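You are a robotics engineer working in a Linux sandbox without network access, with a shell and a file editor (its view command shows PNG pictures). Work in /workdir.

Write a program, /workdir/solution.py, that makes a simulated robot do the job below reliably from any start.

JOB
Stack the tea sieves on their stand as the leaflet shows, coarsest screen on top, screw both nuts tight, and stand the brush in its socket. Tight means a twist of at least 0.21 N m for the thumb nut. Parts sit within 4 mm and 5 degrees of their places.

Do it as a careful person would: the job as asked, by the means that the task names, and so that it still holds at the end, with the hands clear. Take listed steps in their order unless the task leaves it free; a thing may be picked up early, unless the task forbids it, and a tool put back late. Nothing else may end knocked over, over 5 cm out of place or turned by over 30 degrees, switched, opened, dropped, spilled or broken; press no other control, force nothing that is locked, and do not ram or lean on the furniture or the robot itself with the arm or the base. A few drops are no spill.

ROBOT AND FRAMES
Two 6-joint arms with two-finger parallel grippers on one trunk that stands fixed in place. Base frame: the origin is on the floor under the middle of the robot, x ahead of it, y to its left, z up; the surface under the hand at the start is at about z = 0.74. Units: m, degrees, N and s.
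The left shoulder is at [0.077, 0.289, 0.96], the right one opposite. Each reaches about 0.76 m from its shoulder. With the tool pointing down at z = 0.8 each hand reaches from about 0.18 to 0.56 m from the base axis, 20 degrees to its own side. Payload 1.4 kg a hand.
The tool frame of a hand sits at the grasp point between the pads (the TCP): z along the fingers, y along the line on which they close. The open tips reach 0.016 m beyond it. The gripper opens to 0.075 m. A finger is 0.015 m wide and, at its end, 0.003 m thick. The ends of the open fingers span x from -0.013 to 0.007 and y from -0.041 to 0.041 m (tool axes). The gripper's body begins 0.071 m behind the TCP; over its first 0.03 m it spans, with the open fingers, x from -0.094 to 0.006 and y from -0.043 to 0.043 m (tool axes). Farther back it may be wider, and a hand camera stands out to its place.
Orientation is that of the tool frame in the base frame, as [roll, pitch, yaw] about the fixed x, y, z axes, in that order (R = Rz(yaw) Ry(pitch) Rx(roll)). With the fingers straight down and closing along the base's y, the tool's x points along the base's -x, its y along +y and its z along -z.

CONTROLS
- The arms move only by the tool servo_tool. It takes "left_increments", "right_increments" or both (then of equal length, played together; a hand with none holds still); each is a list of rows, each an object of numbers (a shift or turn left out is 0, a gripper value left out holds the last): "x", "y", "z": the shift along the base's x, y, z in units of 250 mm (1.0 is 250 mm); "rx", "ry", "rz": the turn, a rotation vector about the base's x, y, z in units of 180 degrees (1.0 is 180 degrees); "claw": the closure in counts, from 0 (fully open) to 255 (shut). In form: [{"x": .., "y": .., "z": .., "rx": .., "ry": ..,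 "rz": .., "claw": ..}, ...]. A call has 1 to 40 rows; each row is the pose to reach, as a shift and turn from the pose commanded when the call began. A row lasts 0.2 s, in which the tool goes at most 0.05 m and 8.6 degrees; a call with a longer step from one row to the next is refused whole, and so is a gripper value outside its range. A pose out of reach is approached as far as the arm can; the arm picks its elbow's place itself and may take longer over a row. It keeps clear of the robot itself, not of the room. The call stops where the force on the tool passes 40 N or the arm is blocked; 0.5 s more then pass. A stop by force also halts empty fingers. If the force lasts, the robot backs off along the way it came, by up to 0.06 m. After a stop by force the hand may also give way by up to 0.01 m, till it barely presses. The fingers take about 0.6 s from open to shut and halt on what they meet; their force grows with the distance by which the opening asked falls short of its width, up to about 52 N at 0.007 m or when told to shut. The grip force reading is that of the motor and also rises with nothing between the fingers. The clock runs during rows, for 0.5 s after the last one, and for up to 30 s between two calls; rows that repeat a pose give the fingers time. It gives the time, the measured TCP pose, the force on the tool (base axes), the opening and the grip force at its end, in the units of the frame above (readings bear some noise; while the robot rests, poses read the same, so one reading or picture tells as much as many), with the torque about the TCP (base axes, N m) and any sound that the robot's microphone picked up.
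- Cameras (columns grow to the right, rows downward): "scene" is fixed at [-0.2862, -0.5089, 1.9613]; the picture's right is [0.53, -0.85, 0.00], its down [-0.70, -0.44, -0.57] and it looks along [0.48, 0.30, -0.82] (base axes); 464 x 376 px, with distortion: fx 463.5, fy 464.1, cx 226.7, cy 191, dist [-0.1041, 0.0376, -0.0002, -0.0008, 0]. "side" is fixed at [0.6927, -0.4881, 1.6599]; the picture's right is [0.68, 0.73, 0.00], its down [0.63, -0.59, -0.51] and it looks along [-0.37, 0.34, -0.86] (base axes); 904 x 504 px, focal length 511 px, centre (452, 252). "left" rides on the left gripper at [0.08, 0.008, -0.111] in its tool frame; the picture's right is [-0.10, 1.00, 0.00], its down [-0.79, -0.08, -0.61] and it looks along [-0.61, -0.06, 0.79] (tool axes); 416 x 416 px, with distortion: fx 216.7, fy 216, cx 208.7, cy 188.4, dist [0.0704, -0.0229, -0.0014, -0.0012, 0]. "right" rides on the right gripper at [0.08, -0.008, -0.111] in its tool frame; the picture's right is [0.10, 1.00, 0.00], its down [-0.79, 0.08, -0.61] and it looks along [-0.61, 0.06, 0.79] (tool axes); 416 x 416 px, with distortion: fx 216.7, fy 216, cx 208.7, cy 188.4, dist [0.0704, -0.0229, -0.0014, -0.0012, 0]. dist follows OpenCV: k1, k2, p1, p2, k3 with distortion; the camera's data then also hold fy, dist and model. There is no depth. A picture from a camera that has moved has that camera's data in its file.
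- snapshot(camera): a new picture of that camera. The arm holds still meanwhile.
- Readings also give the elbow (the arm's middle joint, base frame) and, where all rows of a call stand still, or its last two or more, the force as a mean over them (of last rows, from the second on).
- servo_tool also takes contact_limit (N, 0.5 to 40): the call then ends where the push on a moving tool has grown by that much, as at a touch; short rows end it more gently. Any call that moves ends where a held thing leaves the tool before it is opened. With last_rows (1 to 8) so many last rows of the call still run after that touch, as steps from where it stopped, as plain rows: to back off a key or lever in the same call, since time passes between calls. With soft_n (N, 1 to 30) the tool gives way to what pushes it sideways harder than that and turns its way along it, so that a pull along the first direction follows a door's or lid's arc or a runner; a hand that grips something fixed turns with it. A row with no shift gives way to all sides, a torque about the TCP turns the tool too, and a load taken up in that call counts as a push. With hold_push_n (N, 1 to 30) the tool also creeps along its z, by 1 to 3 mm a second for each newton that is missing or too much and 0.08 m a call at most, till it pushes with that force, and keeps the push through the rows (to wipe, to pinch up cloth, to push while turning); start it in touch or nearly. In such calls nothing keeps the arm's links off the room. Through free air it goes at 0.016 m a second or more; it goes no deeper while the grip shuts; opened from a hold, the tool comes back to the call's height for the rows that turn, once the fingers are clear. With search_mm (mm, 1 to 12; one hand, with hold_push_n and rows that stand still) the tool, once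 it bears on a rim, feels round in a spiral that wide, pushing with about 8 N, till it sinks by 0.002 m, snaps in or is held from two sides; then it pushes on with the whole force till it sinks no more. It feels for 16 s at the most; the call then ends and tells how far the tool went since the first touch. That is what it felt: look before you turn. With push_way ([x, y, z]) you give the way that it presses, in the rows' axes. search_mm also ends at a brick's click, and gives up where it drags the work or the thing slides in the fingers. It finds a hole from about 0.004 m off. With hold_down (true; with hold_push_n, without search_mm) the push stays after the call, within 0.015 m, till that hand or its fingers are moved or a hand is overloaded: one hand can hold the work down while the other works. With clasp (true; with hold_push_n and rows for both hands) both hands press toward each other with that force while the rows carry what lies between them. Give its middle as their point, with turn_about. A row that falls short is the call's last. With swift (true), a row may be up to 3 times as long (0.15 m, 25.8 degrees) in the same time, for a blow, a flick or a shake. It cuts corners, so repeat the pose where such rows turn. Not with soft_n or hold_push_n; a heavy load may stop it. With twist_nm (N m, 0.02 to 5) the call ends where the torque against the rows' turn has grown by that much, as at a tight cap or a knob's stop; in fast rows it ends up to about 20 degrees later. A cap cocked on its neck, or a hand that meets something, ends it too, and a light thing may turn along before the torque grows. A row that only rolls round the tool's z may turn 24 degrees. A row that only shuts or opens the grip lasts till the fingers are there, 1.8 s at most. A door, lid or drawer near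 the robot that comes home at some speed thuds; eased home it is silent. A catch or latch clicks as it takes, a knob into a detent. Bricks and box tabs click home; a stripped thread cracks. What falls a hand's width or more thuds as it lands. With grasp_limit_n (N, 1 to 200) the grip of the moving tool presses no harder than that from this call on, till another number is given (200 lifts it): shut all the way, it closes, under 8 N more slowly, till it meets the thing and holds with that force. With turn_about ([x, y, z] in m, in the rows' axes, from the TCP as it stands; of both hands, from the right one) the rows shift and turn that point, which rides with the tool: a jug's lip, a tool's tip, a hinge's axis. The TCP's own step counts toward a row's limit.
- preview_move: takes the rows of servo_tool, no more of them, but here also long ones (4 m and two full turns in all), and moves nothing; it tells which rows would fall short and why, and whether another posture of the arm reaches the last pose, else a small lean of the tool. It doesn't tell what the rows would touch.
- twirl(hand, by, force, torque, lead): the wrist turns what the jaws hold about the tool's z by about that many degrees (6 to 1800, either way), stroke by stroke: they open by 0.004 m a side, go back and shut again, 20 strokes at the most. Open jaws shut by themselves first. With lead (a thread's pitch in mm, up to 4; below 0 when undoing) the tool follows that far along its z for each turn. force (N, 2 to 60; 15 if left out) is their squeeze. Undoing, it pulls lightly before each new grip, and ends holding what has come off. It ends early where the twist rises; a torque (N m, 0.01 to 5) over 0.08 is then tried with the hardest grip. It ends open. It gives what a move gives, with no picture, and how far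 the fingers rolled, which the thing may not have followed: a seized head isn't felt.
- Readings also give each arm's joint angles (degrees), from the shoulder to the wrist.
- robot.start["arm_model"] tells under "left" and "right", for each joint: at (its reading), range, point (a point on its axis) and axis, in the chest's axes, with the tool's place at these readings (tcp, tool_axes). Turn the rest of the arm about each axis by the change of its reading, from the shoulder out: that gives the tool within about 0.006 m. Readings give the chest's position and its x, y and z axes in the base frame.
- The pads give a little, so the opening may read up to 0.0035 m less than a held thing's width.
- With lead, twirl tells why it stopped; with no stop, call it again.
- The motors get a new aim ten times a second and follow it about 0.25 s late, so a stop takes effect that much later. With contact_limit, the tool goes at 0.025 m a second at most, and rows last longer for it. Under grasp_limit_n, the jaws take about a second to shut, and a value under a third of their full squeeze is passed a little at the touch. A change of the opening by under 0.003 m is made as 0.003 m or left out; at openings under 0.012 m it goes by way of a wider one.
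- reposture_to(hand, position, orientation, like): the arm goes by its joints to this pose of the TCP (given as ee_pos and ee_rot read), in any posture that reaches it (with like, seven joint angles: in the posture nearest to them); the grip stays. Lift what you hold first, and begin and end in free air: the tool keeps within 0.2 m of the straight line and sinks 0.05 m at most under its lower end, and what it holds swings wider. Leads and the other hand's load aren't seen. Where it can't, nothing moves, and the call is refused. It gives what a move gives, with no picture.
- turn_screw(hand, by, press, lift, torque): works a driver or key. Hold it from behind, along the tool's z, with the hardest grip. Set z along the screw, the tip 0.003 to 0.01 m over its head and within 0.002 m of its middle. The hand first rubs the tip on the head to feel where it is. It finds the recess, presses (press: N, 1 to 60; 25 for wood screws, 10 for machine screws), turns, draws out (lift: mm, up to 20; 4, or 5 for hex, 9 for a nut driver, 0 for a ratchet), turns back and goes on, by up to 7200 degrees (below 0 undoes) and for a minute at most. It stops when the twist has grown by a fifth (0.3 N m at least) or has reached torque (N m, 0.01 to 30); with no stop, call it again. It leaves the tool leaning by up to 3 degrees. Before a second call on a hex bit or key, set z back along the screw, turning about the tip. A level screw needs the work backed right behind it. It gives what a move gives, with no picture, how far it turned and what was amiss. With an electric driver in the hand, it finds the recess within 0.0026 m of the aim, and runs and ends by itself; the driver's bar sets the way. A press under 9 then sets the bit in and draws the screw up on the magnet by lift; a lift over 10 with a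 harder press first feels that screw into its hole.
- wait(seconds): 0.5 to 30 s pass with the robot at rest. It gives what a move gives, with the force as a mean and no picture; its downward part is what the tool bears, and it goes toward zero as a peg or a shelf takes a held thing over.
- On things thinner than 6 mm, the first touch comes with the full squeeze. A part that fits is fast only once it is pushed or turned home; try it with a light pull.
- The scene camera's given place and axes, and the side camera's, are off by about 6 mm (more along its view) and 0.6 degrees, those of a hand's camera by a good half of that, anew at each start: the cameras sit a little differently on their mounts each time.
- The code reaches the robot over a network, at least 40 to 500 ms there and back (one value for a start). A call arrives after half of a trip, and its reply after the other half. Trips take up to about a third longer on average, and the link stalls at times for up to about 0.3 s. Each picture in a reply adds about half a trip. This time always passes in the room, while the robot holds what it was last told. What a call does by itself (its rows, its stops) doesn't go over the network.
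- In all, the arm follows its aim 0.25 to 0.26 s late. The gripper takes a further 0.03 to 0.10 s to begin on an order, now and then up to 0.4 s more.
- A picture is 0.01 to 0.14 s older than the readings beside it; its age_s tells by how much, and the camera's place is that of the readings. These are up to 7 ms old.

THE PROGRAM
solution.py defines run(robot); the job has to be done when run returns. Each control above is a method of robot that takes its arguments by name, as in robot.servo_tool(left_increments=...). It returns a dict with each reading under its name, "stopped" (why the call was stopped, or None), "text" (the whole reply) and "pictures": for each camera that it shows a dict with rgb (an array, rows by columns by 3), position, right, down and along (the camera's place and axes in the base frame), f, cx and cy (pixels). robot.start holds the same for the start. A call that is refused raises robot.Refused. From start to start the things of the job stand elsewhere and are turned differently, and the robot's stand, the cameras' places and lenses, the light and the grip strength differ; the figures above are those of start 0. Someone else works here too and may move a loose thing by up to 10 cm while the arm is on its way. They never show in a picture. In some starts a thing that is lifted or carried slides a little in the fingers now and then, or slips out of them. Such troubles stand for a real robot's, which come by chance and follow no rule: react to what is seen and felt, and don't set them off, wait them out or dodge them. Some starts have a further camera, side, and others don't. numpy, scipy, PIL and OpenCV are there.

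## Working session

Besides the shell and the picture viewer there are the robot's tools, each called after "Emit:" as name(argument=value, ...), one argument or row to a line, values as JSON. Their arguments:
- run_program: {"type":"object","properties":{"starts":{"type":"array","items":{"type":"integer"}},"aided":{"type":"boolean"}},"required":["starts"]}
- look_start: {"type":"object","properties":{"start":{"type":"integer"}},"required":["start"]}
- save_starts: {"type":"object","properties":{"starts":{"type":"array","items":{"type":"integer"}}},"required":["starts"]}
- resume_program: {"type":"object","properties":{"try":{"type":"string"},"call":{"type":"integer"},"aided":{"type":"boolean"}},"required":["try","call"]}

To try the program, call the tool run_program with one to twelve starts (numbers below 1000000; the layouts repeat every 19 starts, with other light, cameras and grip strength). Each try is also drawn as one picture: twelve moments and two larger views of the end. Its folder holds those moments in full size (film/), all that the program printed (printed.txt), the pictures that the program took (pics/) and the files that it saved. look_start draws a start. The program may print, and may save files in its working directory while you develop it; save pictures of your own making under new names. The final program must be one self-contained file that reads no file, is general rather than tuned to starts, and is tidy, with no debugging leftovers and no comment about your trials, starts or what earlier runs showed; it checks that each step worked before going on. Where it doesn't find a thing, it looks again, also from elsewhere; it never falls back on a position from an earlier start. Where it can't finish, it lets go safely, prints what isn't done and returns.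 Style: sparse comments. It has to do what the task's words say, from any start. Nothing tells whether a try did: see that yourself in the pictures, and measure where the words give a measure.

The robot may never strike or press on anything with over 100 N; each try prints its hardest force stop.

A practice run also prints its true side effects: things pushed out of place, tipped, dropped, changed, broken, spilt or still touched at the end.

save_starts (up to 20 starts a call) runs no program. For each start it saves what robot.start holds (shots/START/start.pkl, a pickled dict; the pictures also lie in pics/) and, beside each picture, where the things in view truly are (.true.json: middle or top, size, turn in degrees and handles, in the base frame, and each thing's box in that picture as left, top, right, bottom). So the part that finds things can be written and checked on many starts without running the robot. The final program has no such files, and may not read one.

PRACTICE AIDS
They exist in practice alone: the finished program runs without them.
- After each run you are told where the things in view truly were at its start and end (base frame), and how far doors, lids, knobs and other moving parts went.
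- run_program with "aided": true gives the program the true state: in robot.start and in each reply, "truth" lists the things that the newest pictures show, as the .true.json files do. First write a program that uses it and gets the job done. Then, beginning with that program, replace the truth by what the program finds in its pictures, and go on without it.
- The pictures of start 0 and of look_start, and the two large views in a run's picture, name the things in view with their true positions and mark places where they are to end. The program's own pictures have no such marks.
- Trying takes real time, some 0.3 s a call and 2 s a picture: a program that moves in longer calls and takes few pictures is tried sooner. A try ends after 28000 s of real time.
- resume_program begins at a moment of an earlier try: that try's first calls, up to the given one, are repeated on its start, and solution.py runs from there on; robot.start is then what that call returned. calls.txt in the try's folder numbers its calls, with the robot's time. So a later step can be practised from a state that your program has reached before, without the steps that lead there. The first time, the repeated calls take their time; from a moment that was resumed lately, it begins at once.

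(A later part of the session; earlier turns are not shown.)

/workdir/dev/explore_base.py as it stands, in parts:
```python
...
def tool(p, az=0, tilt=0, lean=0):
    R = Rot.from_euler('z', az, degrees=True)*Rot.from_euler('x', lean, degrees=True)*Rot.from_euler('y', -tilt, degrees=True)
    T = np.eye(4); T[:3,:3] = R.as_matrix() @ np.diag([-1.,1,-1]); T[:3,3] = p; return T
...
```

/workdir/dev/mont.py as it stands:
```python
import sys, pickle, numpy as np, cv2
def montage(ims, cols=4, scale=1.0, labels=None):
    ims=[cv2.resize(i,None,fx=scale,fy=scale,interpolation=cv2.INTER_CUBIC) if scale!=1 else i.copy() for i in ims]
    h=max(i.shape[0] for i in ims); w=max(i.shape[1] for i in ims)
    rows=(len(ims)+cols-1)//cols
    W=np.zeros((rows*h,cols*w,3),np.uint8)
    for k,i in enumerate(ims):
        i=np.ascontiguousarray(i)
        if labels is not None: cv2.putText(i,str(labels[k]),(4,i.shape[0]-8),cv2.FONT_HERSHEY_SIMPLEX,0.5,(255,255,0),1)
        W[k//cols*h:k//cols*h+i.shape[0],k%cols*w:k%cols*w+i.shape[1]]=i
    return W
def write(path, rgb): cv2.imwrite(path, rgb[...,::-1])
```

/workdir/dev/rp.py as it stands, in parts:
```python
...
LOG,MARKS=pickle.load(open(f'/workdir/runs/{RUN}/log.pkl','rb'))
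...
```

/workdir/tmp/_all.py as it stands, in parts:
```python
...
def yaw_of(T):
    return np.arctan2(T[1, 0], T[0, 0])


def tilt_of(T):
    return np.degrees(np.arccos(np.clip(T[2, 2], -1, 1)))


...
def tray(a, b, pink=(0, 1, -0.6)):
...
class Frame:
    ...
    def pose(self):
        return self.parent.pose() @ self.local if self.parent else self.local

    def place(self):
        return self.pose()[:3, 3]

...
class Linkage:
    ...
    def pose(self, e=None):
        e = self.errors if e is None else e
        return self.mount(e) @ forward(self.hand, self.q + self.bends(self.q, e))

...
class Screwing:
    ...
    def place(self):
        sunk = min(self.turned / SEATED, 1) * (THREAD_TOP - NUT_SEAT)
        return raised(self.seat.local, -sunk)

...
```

```bash
cd /workdir; sed -n 300,600p src/g_job.py
```

```text
    def peep(self, hand):
        """Looks past the load from both sides, as it hides its seat from straight above."""
        over, room = hand.pose(), hand.room()
        for side in (1, -1):
            aside = shifted(over, side * unit(over[:3, 1] * (1, 1, 0)) * (0.02 + min(hand.load.shape.radius, 0.02)))
            way = between(over, aside)
            if room.ease(way).min() > 1 and room.gap(way).min() > min(0.006, room.gap(over[None])[0] - 0.001):
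                hand.follow([aside])
                self.sight_stand(hand)
        hand.follow([over])

    def insert(self, hand, seat, roll):
        """Sets the load lightly on its seat's mouth and draws it across till it drops in."""
        thing, near = hand.load, hand.pose()
        stacked, entered = thing.shape.round and thing.shape.radius > 0.04, min(0.0035, seat.entry - 0.002)
        last = release_height(thing, seat, roll)

        def target(height, off=0.0, play=0.0003):
            base = seat.pose(play) @ rolled(roll)
            return shifted(nearest_turning(thing, base, inverse(thing.local), near), off + UP * height)

        def depth():
            return seat.entry + hand.miss(target(0))[2]

        for attempt in range(12):
            way = turn(2, yaw_of(near) + 2.4 * (attempt - 1))[:, 0]
            off = -0.002 * way * (attempt > 0)
            if attempt % 4 == 0 and (attempt or not stacked):
                self.peep(hand)
            self.sight_stand(hand)
            if np.linalg.norm(hand.miss(target(0))[:2]) > 0.008 or depth() > -0.008:
                hand.follow([target(seat.entry + OVER)])
            hand.lower(target(seat.entry + 0.011, off), 0.002, 2)
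            hand.look()
            hand.lower(target(seat.entry + 0.004, off), 0.0007, 4)
            hand.nudge(UP * min(depth() - 0.008, -0.003))
            self.note("touch", hand, seat)
            if depth() < entered:
                pressed, before = hand.aim, hand.pose()
                hand.nudge(0.009 * (way if attempt else unit(hand.miss(target(0)) * (1, 1, 0))) - 0.001 * UP, 0.002)
                self.note("drag", hand, seat)
                hand.nudge((pressed - hand.aim + 0.7 * (hand.pose() - before))[:3, 3] * (1, 1, 0) - 0.002 * UP)
                self.note("back", hand, seat)
            if depth() > entered:
                for _ in range(2):
                    miss = hand.miss(target(last, play=0.001)) * (stacked, stacked, 1)
                    if np.hypot(miss[0], miss[1]) > 0.001 or miss[2] < -0.001:
                        hand.nudge(np.clip(miss, (-0.003, -0.003, -1), (0.003, 0.003, 0)), 0.004)
                        self.note("down", hand, seat)
                if depth() > seat.entry - last - min(0.45 * seat.entry, 0.005):
                    return
            hand.follow([raised(hand.pose(), max(depth(), 0) + 0.01), target(seat.entry + OVER)])
        raise Trouble("the %s doesn't go into its place" % thing.name)

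    def note(self, *a):
        pass

    def inspect(self, hand, thing, seat):
        """Sees whether a thing that was let go sits in its seat, from other sides too if it doesn't seem to."""
        self.settle(thing, seat, spread((1, 1, 1.2), 0.8))
        hand.look()
        for hand, T in self.viewpoints(thing.place() + UP * thing.shape.height, 0.2, 3):
            if thing.seen and seat.holds(thing):
                break
            self.look_from(hand, T)
        thing.lost = not thing.seen

    def settle(self, thing, seat, covariance):
        off = np.clip(seat.offset(thing)[:3, 3] * (1, 1, 0), -0.0012, 0.0012)
        yaw = np.pi * (not thing.shape.round and seat.offset(thing)[0, 0] < 0)
        thing.hang(self.stand, inverse(self.stand.pose()) @ seat.pose() @ rigid(off, turn(2, yaw)), covariance)

    def recover(self):
        """Gets both hands empty and clear of the parts."""
        for hand in self.hands:
            if hand.room().gap(hand.pose()[None])[0] < 0.02:
                hand.rise(0.04)
            if hand.load:
                hand.look()
                thing = hand.load
                places = [place for place in self.free_places(thing)
                          if self.seatings(hand, thing, place, inverse(thing.local), hand.grasp.opening)]
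                self.put_down(hand, places[-1] if places else Seat(None, self.homes[thing]))

    def persist(self, step, *arguments):
        """Tries a step again after trouble."""
        for left in range(7, -1, -1):
            self.stand_checked = False
            try:
                if left < 7:
                    self.recover()
                return step(*arguments)
            except Trouble as trouble:
                if not left or "can't be found" in str(trouble):
                    raise
                print("Trying again, as", trouble)

    def install(self, thing, seat):
        self.find(self.stand)
        self.find(thing)
        if not seat.holds(thing):
            if not self.plans(thing, resting(thing), seat):
                self.relay(thing, seat)
            for _, hand, grasp, near in self.plans(thing, resting(thing), seat)[:1]:
                self.pick(hand, thing, grasp, near)
                self.insert(hand, seat, self.carry(hand, seat))
                hand.let_go()
                hand.rise(0.04)
                self.inspect(hand, thing, seat)
        if not seat.holds(thing):
            raise Trouble("the %s doesn't sit right" % thing.name)
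        self.settle(thing, seat, spread((0.7, 0.7, 0.4), 0.3))


# ---------------------------------------------------------------- screwing a nut down

SEATED, MOST_TURNS = 2160, 10
LOOSE, FIRM = 0.044, 0.0245
# Twists in N m: what the joints' friction adds to a reading, the least that will do, and what is aimed at.
DRAG, TIGHT, SNUG = 0.12, 0.27, 0.34


class Screwing:
    """Strokes of one hand about a stud's axis, with the tool tilted so that the arm can reach."""

    def __init__(self, fitter, nut, seat):
        self.fitter, self.nut, self.seat = fitter, nut, seat
        self.hand = self.grasp = None
        self.turned = self.low = self.high = 0.0

    def plan(self):
        """Chooses the hand and the tilt that allow the longest stroke."""
        best, bearings = -np.inf, np.radians(np.arange(0, 360, 4))
        for hand, grasp in itertools.product(self.fitter.hands, grasps("nut")):
            poses = self.seat.pose() @ rigid(R=turn(2, bearings)) @ grasp.pose
            room = Room(self.fitter.world, hand.name, LOOSE, without=(self.nut,))
            worth = room.worth(poses, (NUT_SEAT - THREAD_TOP, 0, 0.012), apply(inverse(grasp.pose), UP * 0.016))
            for span in re.finditer("1{5,}", "".join("01"[int(w > 0.2)] for w in np.tile(worth, 2))):
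                middle, half = 2 * (span.start() + span.end() - 1), min(2 * (len(span.group()) - 1), 60)
                value = half + 15 * grasp.liking - 20 * np.linalg.norm(hand.miss(poses[0]))
                if value > best:
                    best, self.hand, self.grasp, self.low, self.high = value, hand, grasp, middle - half, middle + half
        if best == -np.inf:
            raise Trouble("no hand can turn the nut")

    def place(self):
        sunk = min(self.turned / SEATED, 1) * (THREAD_TOP - NUT_SEAT)
        return raised(self.seat.local, -sunk)

    def pose(self, bearing, dz=0.0):
        return self.fitter.stand.pose() @ self.place() @ rigid(UP * dz, turn(2, np.radians(bearing))) @ self.grasp.pose

    def bearing(self):
        middle = (self.low + self.high) / 2
        return middle + np.degrees(wrap(yaw_of(self.hand.pose() @ inverse(self.pose(middle)))))

    def swing(self, to, opening, dz=0.0, **options):
        """Sets the opening and turns to a bearing."""
        start = self.bearing()
        way = np.linspace(start, to, int(abs(to - start) / 8.2) + 2)[1:]
        return self.hand.play([self.hand.aim] + [self.hand.command(self.pose(b, dz)) for b in way], opening, **options)

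    def torque(self):
        return self.hand.torque_about(self.seat.pose()[:3, 3])

    def look(self):
        self.nut.hang(self.fitter.stand, self.place(), spread((0.3, 0.3, 2), 0.5))
        self.fitter.sight_stand(self.hand)

    def work(self):
        self.fitter.find(self.fitter.stand)
        self.plan()
        hand, middle = self.hand, (self.low + self.high) / 2
        self.fitter.make_way_for(hand)
        hand.travel(self.pose(middle, 0.025), LOOSE)
        self.look()
        hand.grip(LOOSE)
        hand.lower(self.pose(middle), 0.002)
        strokes = itertools.count()
        while not (self.turned >= SEATED and self.tighten()):
            if self.turned > 360 * MOST_TURNS:
                raise Trouble("the nut doesn't come tight")
            if not self.stroke(next(strokes) % 4 == 0) and self.turned < SEATED and self.tighten():
                break
        self.turned = SEATED
        hand.rise(0.03)
        self.look()

    def stroke(self, looking):
        """One stroke with a light grip; tells whether the nut ran free."""
        if not self.swing(self.high, LOOSE):
            raise Trouble("the %s hand was stopped at the nut" % self.hand.name)
        if looking:
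            self.look()
        free = self.swing(self.low, FIRM, -0.003 if self.turned < 720 else -0.001, twist_nm=0.18)
        self.note("stroke")
        self.check_grip()
        self.turned += self.high - self.bearing()
        return free

    def check_grip(self):
        if abs(self.hand.tool.opening - self.grasp.width) > 0.002:
            self.hand.grip(LOOSE)
            raise Trouble("the fingers lost the nut")

    def wring(self):
        """Turns in small steps with the hardest grip; gives the highest twist that held for two steps."""
        hand, bearing = self.hand, min((self.low + self.high) / 2 + 20, self.high)
        self.swing(bearing, LOOSE)
        self.look()
        hand.lower(self.pose(bearing), 0.0012, 2)
        hand.grip(0)
        self.check_grip()
        twists, best, end = [0.0], 0.0, max(bearing - 45, self.low)
        while bearing > end and best < SNUG and twists[-1] > max(twists) - 0.2 and (len(twists) < 6 or best > 0.08):
            step = 3 if max(twists) > 0.08 or len(twists) < 3 else 6
            bearing, self.turned = bearing - step, self.turned + step
            hand.play([hand.command(self.pose(bearing))] * 2)
            twists.append(self.torque() - DRAG)
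            best = max(best, min(twists[-2:]))
            self.note("wring")
        hand.grip(LOOSE)
        return best

    def tighten(self):
        """Tells whether the nut has withstood more than the twist asked for, in grip after grip."""
        held = []
        while len(held) < 8:
            held.append(self.wring())
            if held[-1] < 0.1:
                return False
            if len(held) >= 2 and min(held[-2:]) >= SNUG or len(held) >= 3 and min(held[-3:]) >= TIGHT:
                return True
        return False

    def note(self, what):
        pass


# ---------------------------------------------------------------- the job

def steps(fitter):
    """What is to be done, in order: a description, a method and its arguments."""
    stand, pan, *rings, fine, medium, coarse, lid, bar, nut, other_nut, brush = fitter.world.parts

    def placing(thing, z, entry, at=(0, 0), below=None):
        return "place the " + thing.name, fitter.install, thing, Seat(stand, rigid((*at, z)), entry, below)

    todo = [placing(pan, PLATE, 0.0045)]
    for rim_height, below, ring, sieve in zip(RIMS, [pan, *rings], rings, (fine, medium, coarse)):
        todo.append(placing(ring, rim_height - SKIRT, SKIRT, below=below))
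        todo.append(placing(sieve, rim_height - SKIRT + LEDGE, ring.shape.height - LEDGE, below=ring))
    todo.append(placing(lid, RIMS[3] - SKIRT, SKIRT, below=rings[2]))
    todo.append(placing(bar, BAR_SEAT, STUD_TIP - BAR_SEAT))
    for thing, stud in zip((nut, other_nut), STUDS):
        todo.append(placing(thing, THREAD_TOP, STUD_TIP - THREAD_TOP, stud))
        todo.append(("screw the nut tight", Screwing(fitter, thing, todo[-1][3]).work))
    todo.append(("make sure that the first nut is still tight", todo[-3][1]))
    todo.append(placing(brush, SOCKET_FLOOR, SOCKET_TOP - SOCKET_FLOOR, SOCKET))
    return todo


def withdraw(fitter):
    """Sets down what is held and takes both hands out of the way."""
    for step in [fitter.recover] * 2 + [lambda hand=hand: fitter.park(hand) for hand in fitter.hands]:
        try:
            step()
        except Trouble as trouble:
            print("While withdrawing,", trouble)


def run(robot):
    fitter = Fitter(robot)
    todo = steps(fitter)
    try:
        fitter.survey()
        while todo:
            fitter.persist(*todo[0][1:])
            todo.pop(0)
        print("Done: the sieves are stacked, both nuts are tight and the brush stands in its socket.")
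    except (Trouble, robot.Refused) as trouble:
        print("Stopped, as %s. Not done: %s." % (trouble, "; ".join(step[0] for step in todo)))
    withdraw(fitter)
```

```bash
cd /workdir; cat dev/ed.py dev/devrun.py dev/spy.py dev/full.py dev/rp.py dev/calls.py dev/jq.py dev/t7.py dev/tr.py build.sh
```

```text
A,B,C,D,E,F,G=['/workdir/src/'+x+'.py' for x in ('a_geom','b_shapes','c_vision','d_world','e_plan','f_hand','g_job')]
def sub(f,a,b,n=1):
    s=open(f).read(); assert s.count(a)>=1,(f,a); assert n==0 or s.count(a)==n,(f,a,s.count(a)); open(f,'w').write(s.replace(a,b))
def cut(f,a,b,new):
    s=open(f).read(); assert s.count(a)==1,(f,a,s.count(a)); i=s.index(a); j=s.index(b,i+1) if b else len(s); open(f,'w').write(s[:i]+new+s[j:])


import pickle, io, time, traceback, sys
class Logged:
    def __init__(s, robot):
        s.robot, s.start, s.Refused, s.log, s.marks = robot, robot.start, robot.Refused, [('start', {}, robot.start)], {}
    def __getattr__(s, name):
        def call(**kw):
            r = getattr(s.robot, name)(**kw); s.log.append((name, kw, r)); return r
        return call
class _P(pickle.Pickler):
    def persistent_id(s, o):
        if isinstance(o, Logged) or type(o).__name__ == 'Replay': return ('robot',)
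        if isinstance(o, type) and globals().get(o.__name__) is o and o.__name__ != 'Rotation': return ('class', o.__name__)
        if isinstance(o, Shape):
            for k, v in SHAPES.items():
                if v is o: return ('shape', k)
def freeze(job):
    f = io.BytesIO(); _P(f).dump((job, RANDOM.bit_generator.state)); return f.getvalue()
def thaw(data, robot):
    class U(pickle.Unpickler):
        def persistent_load(s, i): return robot if i[0] == 'robot' else globals()[i[1]] if i[0] == 'class' else SHAPES[i[1]]
    job, RANDOM.bit_generator.state = U(io.BytesIO(data)).load()
    return job
class Tee:
    def __init__(s, R): s.R, s.real, s.f, s.line = R, sys.stdout, open('trace.txt', 'w'), ''
    def write(s, t):
        s.f.write(t); s.line += t
        if t.endswith('\n'):
            if s.line[:1].isupper(): s.real.write('%d %s' % (len(s.R.log) - 1, s.line))
            s.line = ''
    def flush(s): s.f.flush()
def run(robot):
    R = Logged(robot); t0 = time.time(); real, sys.stdout = sys.stdout, Tee(R)
    try: main(R)
    except Exception: traceback.print_exc(file=real)
    finally:
        sys.stdout.flush(); sys.stdout = real
        pickle.dump((R.log, R.marks), open('log.pkl', 'wb')); print('calls', len(R.log) - 1, 'real', round(time.time() - t0))
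def mark(R, job):
    R.marks[len(R.log) - 1] = freeze(job); print('mark', len(R.log) - 1)
def resumed(R, run, call):
    return thaw(pickle.load(open(f'/workdir/runs/{run}/log.pkl', 'rb'))[1][call], R)


# ---- dev logging
def _truth(robot):
    for e in robot.log[::-1]:
        if e[2].get('truth'): return e[2]['truth']
    return []
def truth_near(hand, thing):
    key = thing.name.split()[0]
    tr = [t for t in _truth(hand.robot) if key in t['name'] and 'tray' not in t['name']]
    if not tr: return ''
    t = min(tr, key=lambda t: np.linalg.norm(np.array(t['centre']) - thing.place() - UP * thing.shape.height / 2))
    return 'T', *[round(1e3 * x) for x in t['centre']], t['yaw'], t['tilt']
def _wrap(cls, name, after, before=None):
    f = getattr(cls, name)
    def g(*a, **k):
        if before: before(*a, **k)
        r = f(*a, **k)
        if after: after(r, *a, **k)
        return r
    setattr(cls, name, g)
def _n(hand): return '@%d' % (len(hand.robot.log) - 1)
def _q(t): return '%.2f%s' % (t.match.quality, '' if t.seen else '!') if t.match else '-'
def _az(T): return round(np.degrees(wrap(yaw_of(T) - np.pi)))
def _off(seat, t):
    T = seat.offset(t); return '%s tilt %.1f' % (np.round(T[:3, 3] * 1e3, 1), tilt_of(T))
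_wrap(Fitter, 'pick', lambda r, job, hand, thing, *a: print('  ', _n(hand), 'held', hand.tool.opening, _q(thing), 'tilt %.1f' % tilt_of(thing.pose()), truth_near(hand, thing)),
      lambda job, hand, thing, g, near: print(_n(hand), thing.name, hand.name, np.round(thing.place() * 1e3), 'tilt', round(180 - tilt_of(g.pose)), 'az', _az(near)))
_wrap(Fitter, 'carry', lambda r, job, hand, seat: print('  ', _n(hand), 'over', _off(seat, hand.load), 'az', _az(hand.pose()), 'roll', r))
Fitter.note = lambda job, what, hand, seat: print('     ', _n(hand), what, _off(seat, hand.load), _q(hand.load), _q(job.stand), truth_near(hand, hand.load), hand.reply[hand.name + '_ft_force'][2])
_wrap(Fitter, 'inspect', lambda r, job, hand, t, seat: print('  ', _n(hand), 'left', seat.holds(t), _off(seat, t), _q(t), _q(job.stand), truth_near(hand, t)))
_wrap(Fitter, 'find', None, lambda job, t: t.lost and print(_n(job.hands[0]), 'find', t.name))
_wrap(Fitter, 'survey', lambda r, job: print(_n(job.hands[0]), 'survey, unknown:', [t.name for t in job.world.things if not t.known]))
_wrap(Screwing, 'plan', lambda r, s: print(_n(s.hand), 'screw', s.hand.name, 'tilt', round(180 - tilt_of(s.grasp.pose)), s.low, s.high))
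Screwing.note = lambda s, what: print('     ', _n(s.hand), what, round(s.turned), 'M %.2f' % s.torque(), 'b %.0f' % s.bearing(), np.round(s.hand.miss(s.pose(s.bearing())) * -1e3, 1), s.hand.tool.opening, _q(s.nut), truth_near(s.hand, s.nut), (s.hand.reply['stopped'] or '')[30:60])
def carry_on(R, fitter, todo):
    try:
        while todo:
            mark(R, (fitter, todo)); fitter.persist(*todo[0][1:]); todo.pop(0)
        print('DONE')
    except Trouble as trouble:
        print("STOPPED, as %s. Not done: %d" % (trouble, len(todo)))
    withdraw(fitter)
def main(R):
    np.set_printoptions(precision=1, suppress=True)
    fitter = Fitter(R); todo = steps(fitter); fitter.survey()
    carry_on(R, fitter, todo)
"""Replays a run with its own solution.py: rp.py RUN [first call] [last call] [scale] -> tmp/a.png; env CODE=file replays other code."""
import sys,os,pickle,io,contextlib
sys.path.insert(0,'/workdir/dev')
from mont import montage, write
RUN=sys.argv[1]; arg=lambda k,d: float(sys.argv[k]) if len(sys.argv)>k else d
FIRST,LAST,SCALE=int(arg(2,0)),int(arg(3,1e6)),arg(4,1.3)
_src=open(os.environ.get('CODE',f'/workdir/runs/{RUN}/solution.py')).read()
exec(compile(_src,'solution.py','exec'))
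np.set_printoptions(precision=2,suppress=True,linewidth=170)
_lib=open('/workdir/dev/lib.py').read(); exec(_lib[_lib.index('NAME='):])
LOG,MARKS=pickle.load(open(f'/workdir/runs/{RUN}/log.pkl','rb'))
class End(BaseException): pass
class Replay:
    Refused=type('Refused',(Exception,),{})
    def __init__(s): s.start=LOG[0][2]; s.log=[LOG[0]]; s.marks={}
    def __getattr__(s,name):
        def call(**kw):
            k=len(s.log)
            if k>=len(LOG) or k>LAST: raise End()
            if LOG[k][0]!=name: print('DIVERGED at',k,name,LOG[k][0]); raise End()
            s.log.append(LOG[k]); return LOG[k][2]
        return call
R=Replay(); IMS=[]; LB=[]; SNAPS=[]
_track=World.track
def track(w,pic,*a,**k):
    r=_track(w,pic,*a,**k); k=len(R.log)-1; globals()['W']=w
    if k>=FIRST and LOG[k][0]=='snapshot':
        shot=LOG[k][2]['pictures'][LOG[k][1]['camera']]
        IMS.append(overlay(w,pic,shot['rgb'],SCALE,rows=262) if not os.environ.get('RAW') else cv2.resize((255*(shot['rgb'][:262]/255)**.7).astype(np.uint8),None,fx=SCALE,fy=SCALE,interpolation=cv2.INTER_CUBIC)); LB.append(k)
        if 'HOOK' in globals(): HOOK(w,pic,k)
        if os.environ.get('V'): print(' @',k,' '.join(f'{t.name}:{t.match.quality:.2f}/{t.match.likeness:.2f}/{t.match.surprise:.0f}/{t.match.count}{"" if t.seen else "!"}' for t in w.things if t.match and t.match.count))
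    return r
World.track=track
if os.environ.get('HOOK'): exec(open(os.environ['HOOK']).read())
try:
    with contextlib.redirect_stdout(io.StringIO() if os.environ.get('Q') else sys.stdout): main(R)
except End: pass
except Trouble as e: print('Trouble',e)
if 'DONE' in globals(): DONE()
if IMS and not os.environ.get('NOPIC'): write('/workdir/tmp/a.png',montage(IMS[-int(os.environ.get('N',12)):],int(1700//(416*SCALE)),1,LB[-int(os.environ.get('N',12)):]))
"""calls.py RUN first last: prints the calls of a run."""
import pickle,numpy as np,sys
LOG,M=pickle.load(open(f'/workdir/runs/{sys.argv[1]}/log.pkl','rb'))
a,b=int(sys.argv[2]),int(sys.argv[3])
print('marks',sorted(M))
for k in range(a,min(b+1,len(LOG))):
    n,kw,r=LOG[k]
    key=[x for x in kw if 'increments' in x]
    s=str({x:kw[x] for x in kw if 'increments' not in x} or '')
    if key:
        rows=kw[key[0]]; h=key[0].split('_')[0]; l=rows[-1]
        s+=f" {h} n={len(rows)} d={np.round([l['x']*250,l['y']*250,l['z']*250],1)} r={np.round([l['rx']*180,l['ry']*180,l['rz']*180],1)} claw={l.get('claw')} pos={r[h+'_ee_pos']} rot={r[h+'_ee_rot']} F={r[h+'_ft_force']} M={r[h+'_wrist_torque']} w={r[h+'_grip_width']}"
    print(k,r.get('t'),n[:5],s,r.get('stopped') or '',*[r[x] for x in r if 'reach' in x or 'sound' in x or 'heard' in x])
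"""jq.py RUN a b: commanded and read joints in a replay."""
import sys,os
os.environ['Q']='1'; os.environ['NOPIC']='1'
a,b=int(sys.argv[2]),int(sys.argv[3])
open('/workdir/tmp/hk.py','w').write('''
_play=Hand.play
def play(h,aims,opening=None,**o):
    try: return _play(h,aims,opening,**o)
    finally:
        k=len(R.log)-1
        if k>=FIRST: print(k,h.name[0],len(R.log[-1][1].get(h.name+'_increments',[])),'cmd',np.degrees(joints(h.name,h.aim)).round(1),'lag',np.degrees(joints(h.name,h.aim)-h.tool.parent.q).round(1),((h.aim-h.tool.reading)[:3,3]*1e3).round(1),'p',(h.pose()[:3,3]*1e3).round(),'F',h.reply[h.name+'_ft_force'],file=sys.stderr)
Hand.play=play
def DONE(): print([(n,np.degrees(t.parent.errors[:6]).round(1),(t.parent.errors[6:9]*1e3).round(1)) for n,t in W.tools.items()])
''')
os.environ['HOOK']='/workdir/tmp/hk.py'
exec(open('/workdir/dev/rp.py').read())
exec(open('/workdir/dev/lib.py').read())
import json
class Rb: pass
def fake(s):
    st=pickle.load(open(f'shots/{s}/start.pkl','rb')); r=Rb(); r.start=st; job=Fitter(r); w=job.world
    tr={}
    for f in glob.glob(f'shots/{s}/pics/*.true.json'):
        d=json.load(open(f)); d=d if isinstance(d,list) else d['things']
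        for t in d: tr[(t['name'],round(t['centre'][0],2),round(t['centre'][1],2))]=t
    tr=truths(tr.values())
    for t in w.things:
        names=[n for n,T in tr]
        if t.name in names: t.hang(None,tr.pop(names.index(t.name))[1],spread(1,1)); t.known=True; t.lost=False; w.back=max(w.back,t.place()[0]+.1)
    return job,w
az=lambda T: round(np.degrees(wrap(yaw_of(T)-np.pi)))
if __name__=='__main__':
  for n,s in enumerate(map(int,sys.argv[1:])):
    job,w=fake(s); t0=time.time(); out=[]; T=w.things
    if os.environ.get('E'):
        rng=np.random.default_rng(int(os.environ['E'])*100+s)
        for h in job.hands: L=h.tool.parent; L.errors=L.errors+rng.standard_normal(15)*np.sqrt(np.diag(w.P)[L.slots])
    for step in steps(job):
        if len(step)==2:
            sc=step[1].__self__
            try: sc.plan(); out.append(f"screw:{sc.hand.name[0]}{round(180-tilt_of(sc.grasp.pose))}/{sc.high-sc.low}")
            except Trouble: out.append('SCREW:NONE')
            continue
        _,_,t,seat=step
        if t.known:
            P=job.plans(t,resting(t),seat); job.homes[t]=resting(t); tag=''
            if not P:
                legs=[]
                for place in job.free_places(t):
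                    second=job.plans(t,place.pose(),seat); first=second and job.plans(t,resting(t),place)
                    if first: legs.append((min(first[0][0],second[0][0]),place))
                if legs: t.hang(None,max(legs,key=lambda l:l[0])[1].pose(),spread(1,1)); P=job.plans(t,resting(t),seat); tag='RELAY'
            if not P: out.append(t.name.upper()+':NONE')
            else:
                _,hand,g,pose=P[0]
                r0=hand.room(g.opening).route(view_pose(hand,PARK),raised(pose,.04))
                t.shape=SHAPES[t.name]; t.hang(hand.tool,inverse(g.pose),spread(1,1)); hand.load=t
                t1=time.time()
                for n,(wo,Tt,roll) in enumerate(job.seatings(hand,t,seat,g.pose,g.opening)[:6]):
                    r=hand.room(g.width).route(raised(pose,.035),raised(Tt,seat.entry+OVER))
                    if r: break
                if tag or wo<.8 or roll or not r0 or not r or n or os.environ.get('V'): out.append(f"{t.name.split()[0]}:{tag}{hand.name[0]}{round(np.degrees(np.arctan2(g.pose[0,2],-g.pose[2,2])))}/{az(pose)}>{az(Tt)} w{wo:.1f} {'roll%d '%roll if roll else ''}r{len(r0) if r0 else 'NONE'},{len(r) if r else 'NONE'}{'(%d)'%n if n else ''}"+(' %.0fs'%(time.time()-t1) if time.time()-t1>3 else ''))
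                hand.load=None
        t.shape=SHAPES[t.name]; t.hang(w.stand,seat.local,spread(1,1))
    print('==',s,round(time.time()-t0),'s',' | '.join(out),flush=True)
"""tr.py RUN: prints when things on the table truly moved while no hand held them (aided runs)."""
import pickle,numpy as np,sys
for run in sys.argv[1:]:
    LOG,M=pickle.load(open(f'/workdir/runs/{run}/log.pkl','rb')); print('==',run)
    known=[]; hs=[]; first=set()
    for k,(n,kw,r) in enumerate(LOG):
        if 'left_ee_pos' in r: hs=[(np.array(r[h+'_ee_pos']),r[h+'_grip_width'],r[h+'_grasp_force']) for h in ('left','right')]
        for t in r.get('truth') or []:
            if 'yaw' not in t or 'leaflet' in t['name']: continue
            c=np.array(t['centre'])
            if any(m[0]==t['name'] and np.linalg.norm(m[1]-c)<.003 for m in known): continue
            d,w,f=min((np.linalg.norm(h[0]-c),h[1],h[2]) for h in hs)
            if 'stand' in t['name']: stand=c
            if d<.08 and f>5 and 'tray' not in t['name'] and 'stand' not in t['name']: continue
            known.append((t['name'],c))
            if k>12 and ('stand' in t['name'] or np.linalg.norm((c-stand)[:2])>.095 or t.get('tilt',0)>4): print(' ',k,t['name'],np.round(c*1e3),t['yaw'],t.get('tilt'),'hand %.3f'%d)
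#!/bin/sh
# usage: build.sh out extra...
out=$1; shift
cat src/*.py "$@" > $out
```

```bash
cd /workdir; export OMP_NUM_THREADS=1; sed -n '/@2[0-4][0-9]/p' runs/019_start44/trace.txt | head -40; python dev/calls.py 019_start44 222 240 | cut -c1-250; python dev/tr.py 019_start44 019_start41 019_start56
```

```text
      @202 touch [-0.2  0.2 17.6] tilt 0.2 0.89 0.89 ('T', 430, 137, 909, -93.0, 0) 1.0
      @203 down [-0.4  0.4  4.7] tilt 0.3 0.89 0.89 ('T', 430, 137, 897, -93.0, 0) 0.7
   @206 left True [-0.7  0.3  0.2] tilt 0.2 0.97 0.93 ('T', 429, 137, 891, -93.0, 0)
@206 nut right [256. 148. 744.] tilt 22 az 139
   @217 held 0.0285 1.00 tilt 1.0 ('T', 255, 144, 781, 92.0, 0)
   @218 over [ 1.6  0.6 28.6] tilt 0.3 az 45 roll 0
      @229 touch [ 1.4 -0.5  2.7] tilt 0.1 0.63 0.90 ('T', 424, 57, 911, -1.0, 0) 2.5
      @230 down [ 1.5 -0.4  2.6] tilt 0.1 0.63 0.90 ('T', 424, 57, 911, -1.0, 0) 3.6
      @231 down [ 0.7 -2.   2.2] tilt 0.3 0.63 0.90 ('T', 424, 57, 911, -1.0, 0) 5.3
   @234 left True [ 0.5 -0.7  0.7] tilt 0.2 0.61 0.94 ('T', 424, 57, 911, -1.0, 0)
@234 screw right tilt 22 80 196
@237 find stand
@239 screw left tilt 22 202 322
      @247 stroke 0 M 0.03 b 202 [ 0.4 -0.5 -3.1] 0.0243 0.07! ('T', 424, 57, 911, -1.0, 0) 
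@249 screw left tilt 22 200 320
marks [18, 40, 61, 79, 98, 119, 139, 159, 180, 206, 234]
222 None snaps {'camera': 'right'} 
223 357.6 servo  right n=3 d=[-23.3  24.7   0.8] r=[ 0.2  0.2 -0.1] claw=None pos=[0.4224, 0.0556, 0.9564] rot=[177.2, 25.2, -140.6] F=[-1.3, -3.0, -2.1] M=[0.01, 0.0, 0.04] w=0.0285 
224 None snaps {'camera': 'right'} 
225 359.6 servo  right n=4 d=[ -4.2   4.5 -14.2] r=[-2.7  3.   0.1] claw=None pos=[0.419, 0.0601, 0.9427] rot=[177.5, 21.9, -140.1] F=[-1.3, -2.6, -0.9] M=[0.04, 0.03, 0.06] w=0.0285 
226 None snaps {'camera': 'right'} 
227 361.5 servo  right n=3 d=[ 1.4  0.2 -7.3] r=[-2.2  2.8  0. ] claw=None pos=[0.4198, 0.0613, 0.9342] rot=[177.6, 18.3, -140.4] F=[-2.4, -3.4, -2.2] M=[0.04, -0.04, 0.05] w=0.0285 
228 362.5 servo  right n=2 d=[1.4 0.1 1.1] r=[ 0.6 -0.4  0.3] claw=None pos=[0.4209, 0.0619, 0.9351] rot=[177.2, 18.5, -140.1] F=[1.7, 2.1, 1.0] M=[-0.03, 0.06, -0.04] w=0.0285 
229 364.2 servo  right n=5 d=[ 0.   0.  -9.8] r=[-0. -0. -0.] claw=None pos=[0.4204, 0.0607, 0.9289] rot=[177.4, 18.4, -140.1] F=[2.9, 1.9, 2.5] M=[-0.17, 0.04, -0.02] w=0.0285 
230 365.2 servo  right n=2 d=[ 0.  -0.  -2.7] r=[-0. -0. -0.] claw=None pos=[0.4205, 0.0605, 0.9288] rot=[177.4, 18.6, -140.1] F=[3.1, 3.4, 3.6] M=[-0.14, 0.04, -0.01] w=0.0285 
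231 366.3 servo  right n=2 d=[ 0.  -0.  -2.6] r=[-0. -0. -0.] claw=None pos=[0.4189, 0.0614, 0.9285] rot=[177.3, 18.8, -140.0] F=[4.8, 4.1, 5.3] M=[-0.1, 0.17, 0.01] w=0.0285 
232 367.6 servo {'grasp_limit_n': 200} right n=2 d=[0. 0. 0.] r=[0. 0. 0.] claw=96 pos=[0.4208, 0.0608, 0.9262] rot=[177.3, 18.8, -140.2] F=[-0.5, 0.1, 2.2] M=[-0.06, 0.1, 0.02] w=0.0464 
233 368.8 servo  right n=3 d=[-1.3 -3.7 41.9] r=[-0.5  0.3 -0.2] claw=None pos=[0.4196, 0.0587, 0.9614] rot=[177.4, 18.1, -140.2] F=[-4.3, -3.4, -1.4] M=[0.04, -0.04, -0.01] w=0.0464 
234 None snaps {'camera': 'right'} 
235 370.9 servo  right n=2 d=[ 3.6  3.2 -4.3] r=[ 3.8 -5.1  0.1] claw=105 pos=[0.4238, 0.0614, 0.9546] rot=[177.5, 23.7, -140.2] F=[8.4, 7.9, 4.3] M=[-0.08, 0.1, -0.04] w=0.0435 
236 None snaps {'camera': 'right'} 
237 372.9 servo  right n=2 d=[ 1.  -0.7 25. ] r=[-0.3  1.  -0.1] claw=None pos=[0.4253, 0.0619, 0.9888] rot=[177.4, 24.4, -140.3] F=[-3.9, -4.0, -3.8] M=[0.07, -0.06, 0.01] w=0.0435 
238 374.6 servo  right n=5 d=[-68.8 -28.9 -87.7] r=[ 6.1 -5.8 14.9] claw=0 pos=[0.3572, 0.0297, 0.8951] rot=[177.8, 31.4, -125.7] F=[1.1, 1.9, 0.0] M=[0.0, 0.01, -0.01] w=0.0746 
239 None snaps {'camera': 'right'} 
240 381.3 servo  right n=17 d=[ -80.7 -460.2  103.5] r=[-14.   17.8 -49.3] claw=None pos=[0.2768, -0.4269, 0.9988] rot=[-179.2, 10.6, -174.2] F=[-0.6, 0.9, -0.6] M=[0.01, -0.06, 0.0] w=0.0746 
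== 019_start44
== 019_start41
  628 sieve stand [508. 107. 825.] 93.0 0 hand 0.156
== 019_start56
  261 clamp bar [412.  43. 761.] -90.0 0 hand 0.033
  314 clamp bar [547.  29. 897.] -85.0 12 hand 0.089
  314 screen brush [341. -40. 795.] 83.0 5 hand 0.235
  314 thumb nut [352. 117. 752.] 88.0 0 hand 0.306
  314 thumb nut [460. -39. 748.] -7.0 0 hand 0.184
  314 clamp tray [378.  42. 752.] -93.0 0 hand 0.251
```

```bash
cd /workdir; export OMP_NUM_THREADS=1; V=1 Q= python dev/rp.py 019_start44 218 244 1.3 2>&1 | tail -22 | cut -c1-260; cat dev/lib.py
```

```text
   @206 left True [-0.7  0.3  0.2] tilt 0.2 0.97 0.93 ('T', 429, 137, 891, -93.0, 0)
mark 206
@206 nut right [256. 148. 744.] tilt 22 az 139
   @217 held 0.0285 1.00 tilt 1.0 ('T', 255, 144, 781, 92.0, 0)
   @218 over [ 1.6  0.6 28.6] tilt 0.3 az 45 roll 0
 @ 220 stand:0.89/0.41/3/115 pan:0.91/0.47/2/13 ring:0.99/0.51/2/19 ring:1.00/0.57/0/17 lid:0.89/0.51/5/35 bar:0.91/0.31/3/80 nut:0.48/0.22/0/30! nut:1.00/0.55/1/23 tray:1.00/0.41/2/41
 @ 222 stand:0.80/0.39/3/143 pan:0.98/0.48/1/12 ring:0.99/0.54/2/16 ring:1.00/0.46/0/14 lid:0.86/0.38/2/51 bar:0.87/0.44/2/124 nut:0.61/0.28/2/29 tray:1.00/0.34/1/30
 @ 224 stand:0.90/0.41/1/131 ring:0.94/0.52/1/17 lid:0.80/0.40/1/41 bar:0.91/0.46/3/112 nut:0.40/0.23/4/30! tray:1.00/0.39/1/34
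 @ 226 stand:0.90/0.40/1/143 pan:1.00/0.46/2/13 ring:0.92/0.51/0/17 lid:0.83/0.40/1/36 bar:0.93/0.43/1/83 nut:0.63/0.27/5/30 tray:1.00/0.38/1/40
      @229 touch [ 1.4 -0.5  2.7] tilt 0.1 0.63 0.90 ('T', 424, 57, 911, -1.0, 0) 2.5
      @230 down [ 1.5 -0.4  2.6] tilt 0.1 0.63 0.90 ('T', 424, 57, 911, -1.0, 0) 3.6
      @231 down [ 0.7 -2.   2.2] tilt 0.3 0.63 0.90 ('T', 424, 57, 911, -1.0, 0) 5.3
 @ 234 stand:0.94/0.43/0/114 lid:0.91/0.48/4/49 bar:1.00/0.54/2/73 nut:0.61/0.28/1/43 nut:1.00/0.57/0/21 tray:1.00/0.38/0/43
   @234 left True [ 0.5 -0.7  0.7] tilt 0.2 0.61 0.94 ('T', 424, 57, 911, -1.0, 0)
mark 234
@234 screw right tilt 22 80 196
 @ 236 stand:0.13/0.07/3/121! lid:0.12/-0.03/1/49! bar:0.38/0.09/2/78! nut:0.00/-0.05/0/45! tray:0.94/0.38/0/36
@237 find stand
 @ 239 stand:0.83/0.32/38/168! pan:0.07/0.16/3/19! ring:0.11/-0.26/0/22! ring:0.53/-0.03/0/18! ring:0.12/0.24/0/16! lid:0.76/0.49/6/38 bar:0.70/0.29/25/78 nut:0.19/0.04/0/26! nut:0.88/0.57/2/26 brush:0.66/0.24/1/18 tray:0.94/0.46/0/87
Trying again, as the stand has been moved
@239 screw left tilt 22 202 322
 @ 242 stand:0.66/0.20/16/89 lid:0.71/0.36/10/73 bar:0.90/0.42/1/101 nut:0.09/0.00/2/45!
import glob,os,sys,pickle,time
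sys.path.insert(0,'/workdir/dev')
from mont import montage, write
open('/workdir/tmp/_all.py','w').write(''.join(open(f).read() for f in sorted(glob.glob('/workdir/src/*.py'))))
exec(compile(open('/workdir/tmp/_all.py').read(),'/workdir/tmp/_all.py','exec'))
np.set_printoptions(precision=2,suppress=True,linewidth=170)
NAME={'sieve stand':'stand','catch pan':'pan','sieve ring':'ring','sieve lid':'lid','clamp bar':'bar','thumb nut':'nut','screen brush':'brush','clamp tray':'tray'}
def truths(tr):
    return [(NAME.get(t['name'],t['name']),rigid([*t['centre'][:2],t['foot_top_z'][0]],turn(2,np.radians(t['yaw'])))) for t in tr if NAME.get(t['name'],t['name']) in SHAPES]
def overlay(w,pic,rgb,s=2,things=None,rows=280,gamma=.7):
    im=cv2.resize((255*(rgb/255)**gamma).astype(np.uint8),None,fx=s,fy=s,interpolation=cv2.INTER_CUBIC)
    cs,_=cv2.findContours(pic.clear,cv2.RETR_LIST,cv2.CHAIN_APPROX_SIMPLE)
    cv2.drawContours(im,[(c*s).astype(np.int32) for c in cs],-1,(255,0,255),1)
    for t in things or w.known():
        T=w.relation(pic,t)[0]; m=w.marks(pic,t,T)
        for p in pic.project(apply(T,m[:,:3])): cv2.circle(im,tuple(np.round(((p+.5)*s-.5)*8).astype(int)),5,(0,255,255),-1,cv2.LINE_AA,3)
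    return im[:int(rows*s)]
```

View /workdir/tmp/a.png

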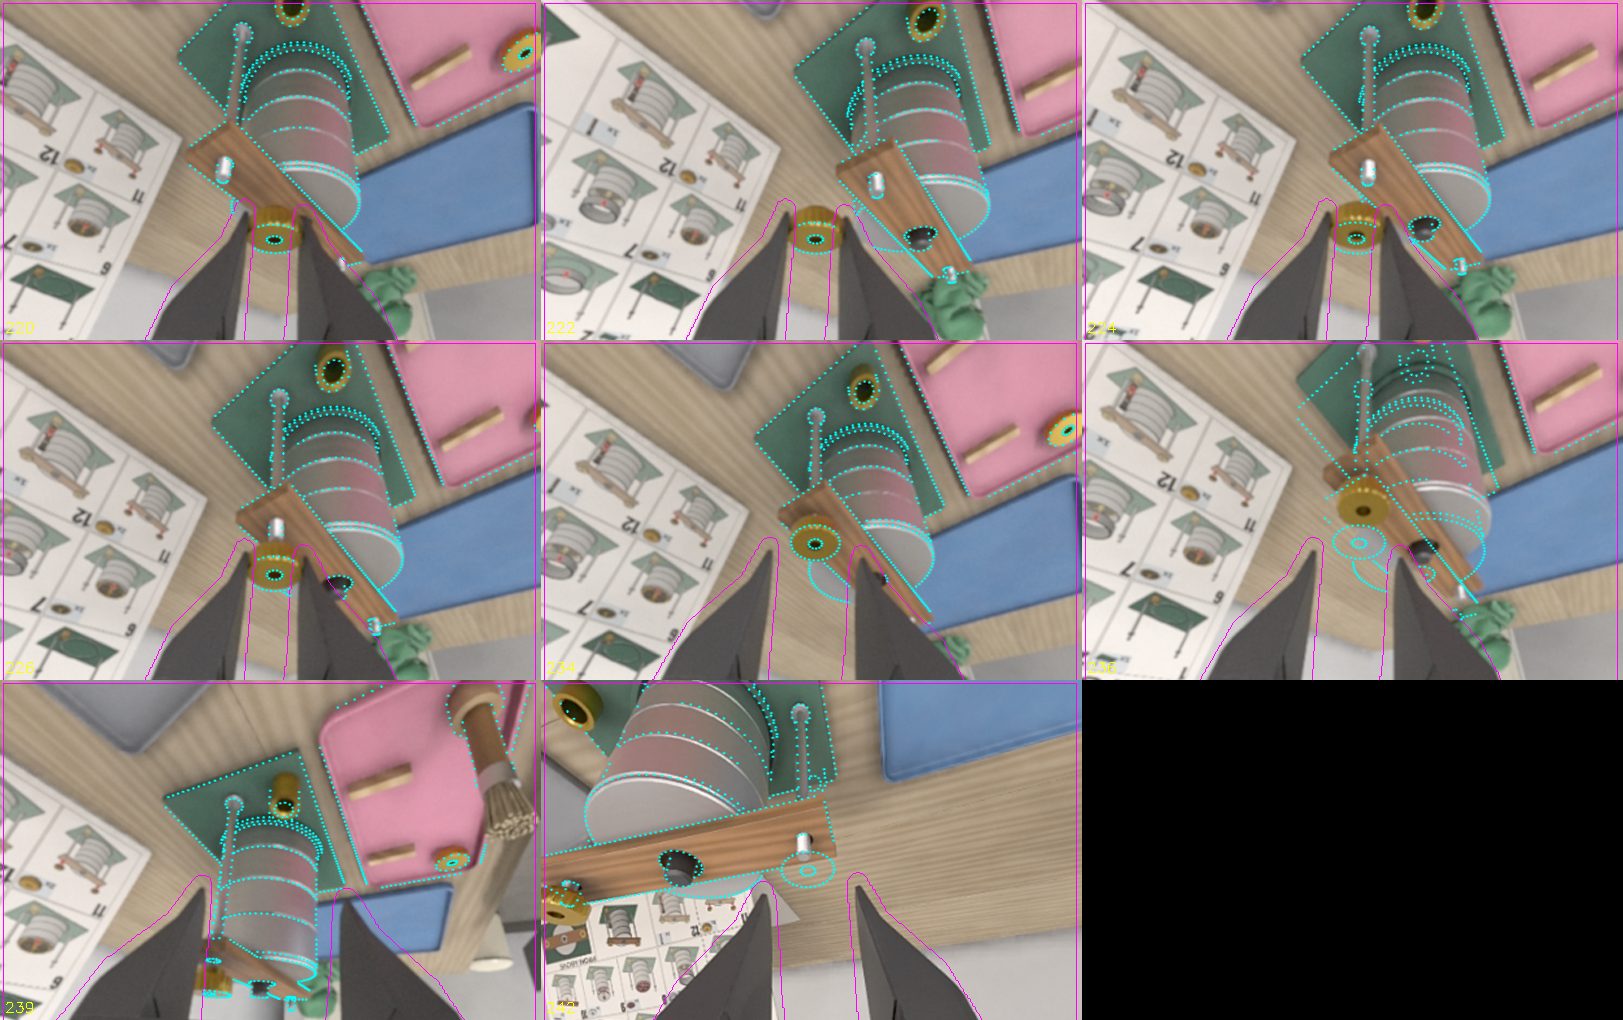

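```bash
cd /workdir; export OMP_NUM_THREADS=1; cat > tmp/hk.py <<'E'
def HOOK(w,pic,k):
    r=LOG[k][2]; s=r['pictures'][LOG[k][1]['camera']]
    print(k,'age',s.get('age_s'),'stand',(w.stand.place()*1e3).round(1),round(np.degrees(yaw_of(w.stand.pose())),1),round(tilt_of(w.stand.pose()),1),'tray',(w.tray.place()*1e3).round(1),round(tilt_of(w.tray.pose()),1),'cam',(pic.tool.camera.place()*1e3).round(1),np.round(s['position'],4),np.round(s['along'],3),[(t['name'],t['centre'],t['yaw'],t.get('tilt')) for t in r.get('truth',[]) if 'stand' in t['name'] or 'bar' in t['name']],file=sys.stderr)
E
HOOK=tmp/hk.py Q=1 NOPIC=1 python dev/rp.py 019_start44 226 240 2>&1 | cut -c1-330
```

```text
226 age 0.043 stand [427.6 142.5 740. ] -92.8 0.1 tray [283.7 144.3 740.9] 0.3 cam [ 345.2  -30.7 1016.9] [ 0.3 -0.   1. ] [ 0.6  0.6 -0.5] [('sieve stand', [0.429, 0.137, 0.825], -93.0, 0), ('clamp bar', [0.429, 0.137, 0.891], -93.0, 0)]
234 age 0.041 stand [432.6 146.1 744.8] -92.8 0.5 tray [289.2 146.3 742.5] 2.9 cam [ 349.6  -28.  1043.5] [ 0.3 -0.   1. ] [ 0.6  0.6 -0.6] [('sieve stand', [0.429, 0.137, 0.825], -93.0, 0), ('clamp bar', [0.429, 0.137, 0.891], -93.0, 0)]
236 age 0.048 stand [432.5 146.8 744.6] -92.8 0.4 tray [274.6 144.5 736.5] 8.6 cam [ 347.7  -29.2 1024.7] [ 0.3 -0.   1. ] [ 0.6  0.6 -0.5] [('sieve stand', [0.429, 0.137, 0.825], -93.0, 0), ('clamp bar', [0.429, 0.137, 0.891], -93.0, 0)]
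239 age 0.049 stand [430.2 147.3 742.8] -92.6 0.1 tray [285.3 145.  744. ] 0.3 cam [304.  -85.1 949.5] [ 0.3 -0.1  0.9] [ 0.5  0.8 -0.4] [('sieve stand', [0.429, 0.137, 0.825], -93.0, 0), ('clamp bar', [0.429, 0.137, 0.891], -93.0, 0)]
```

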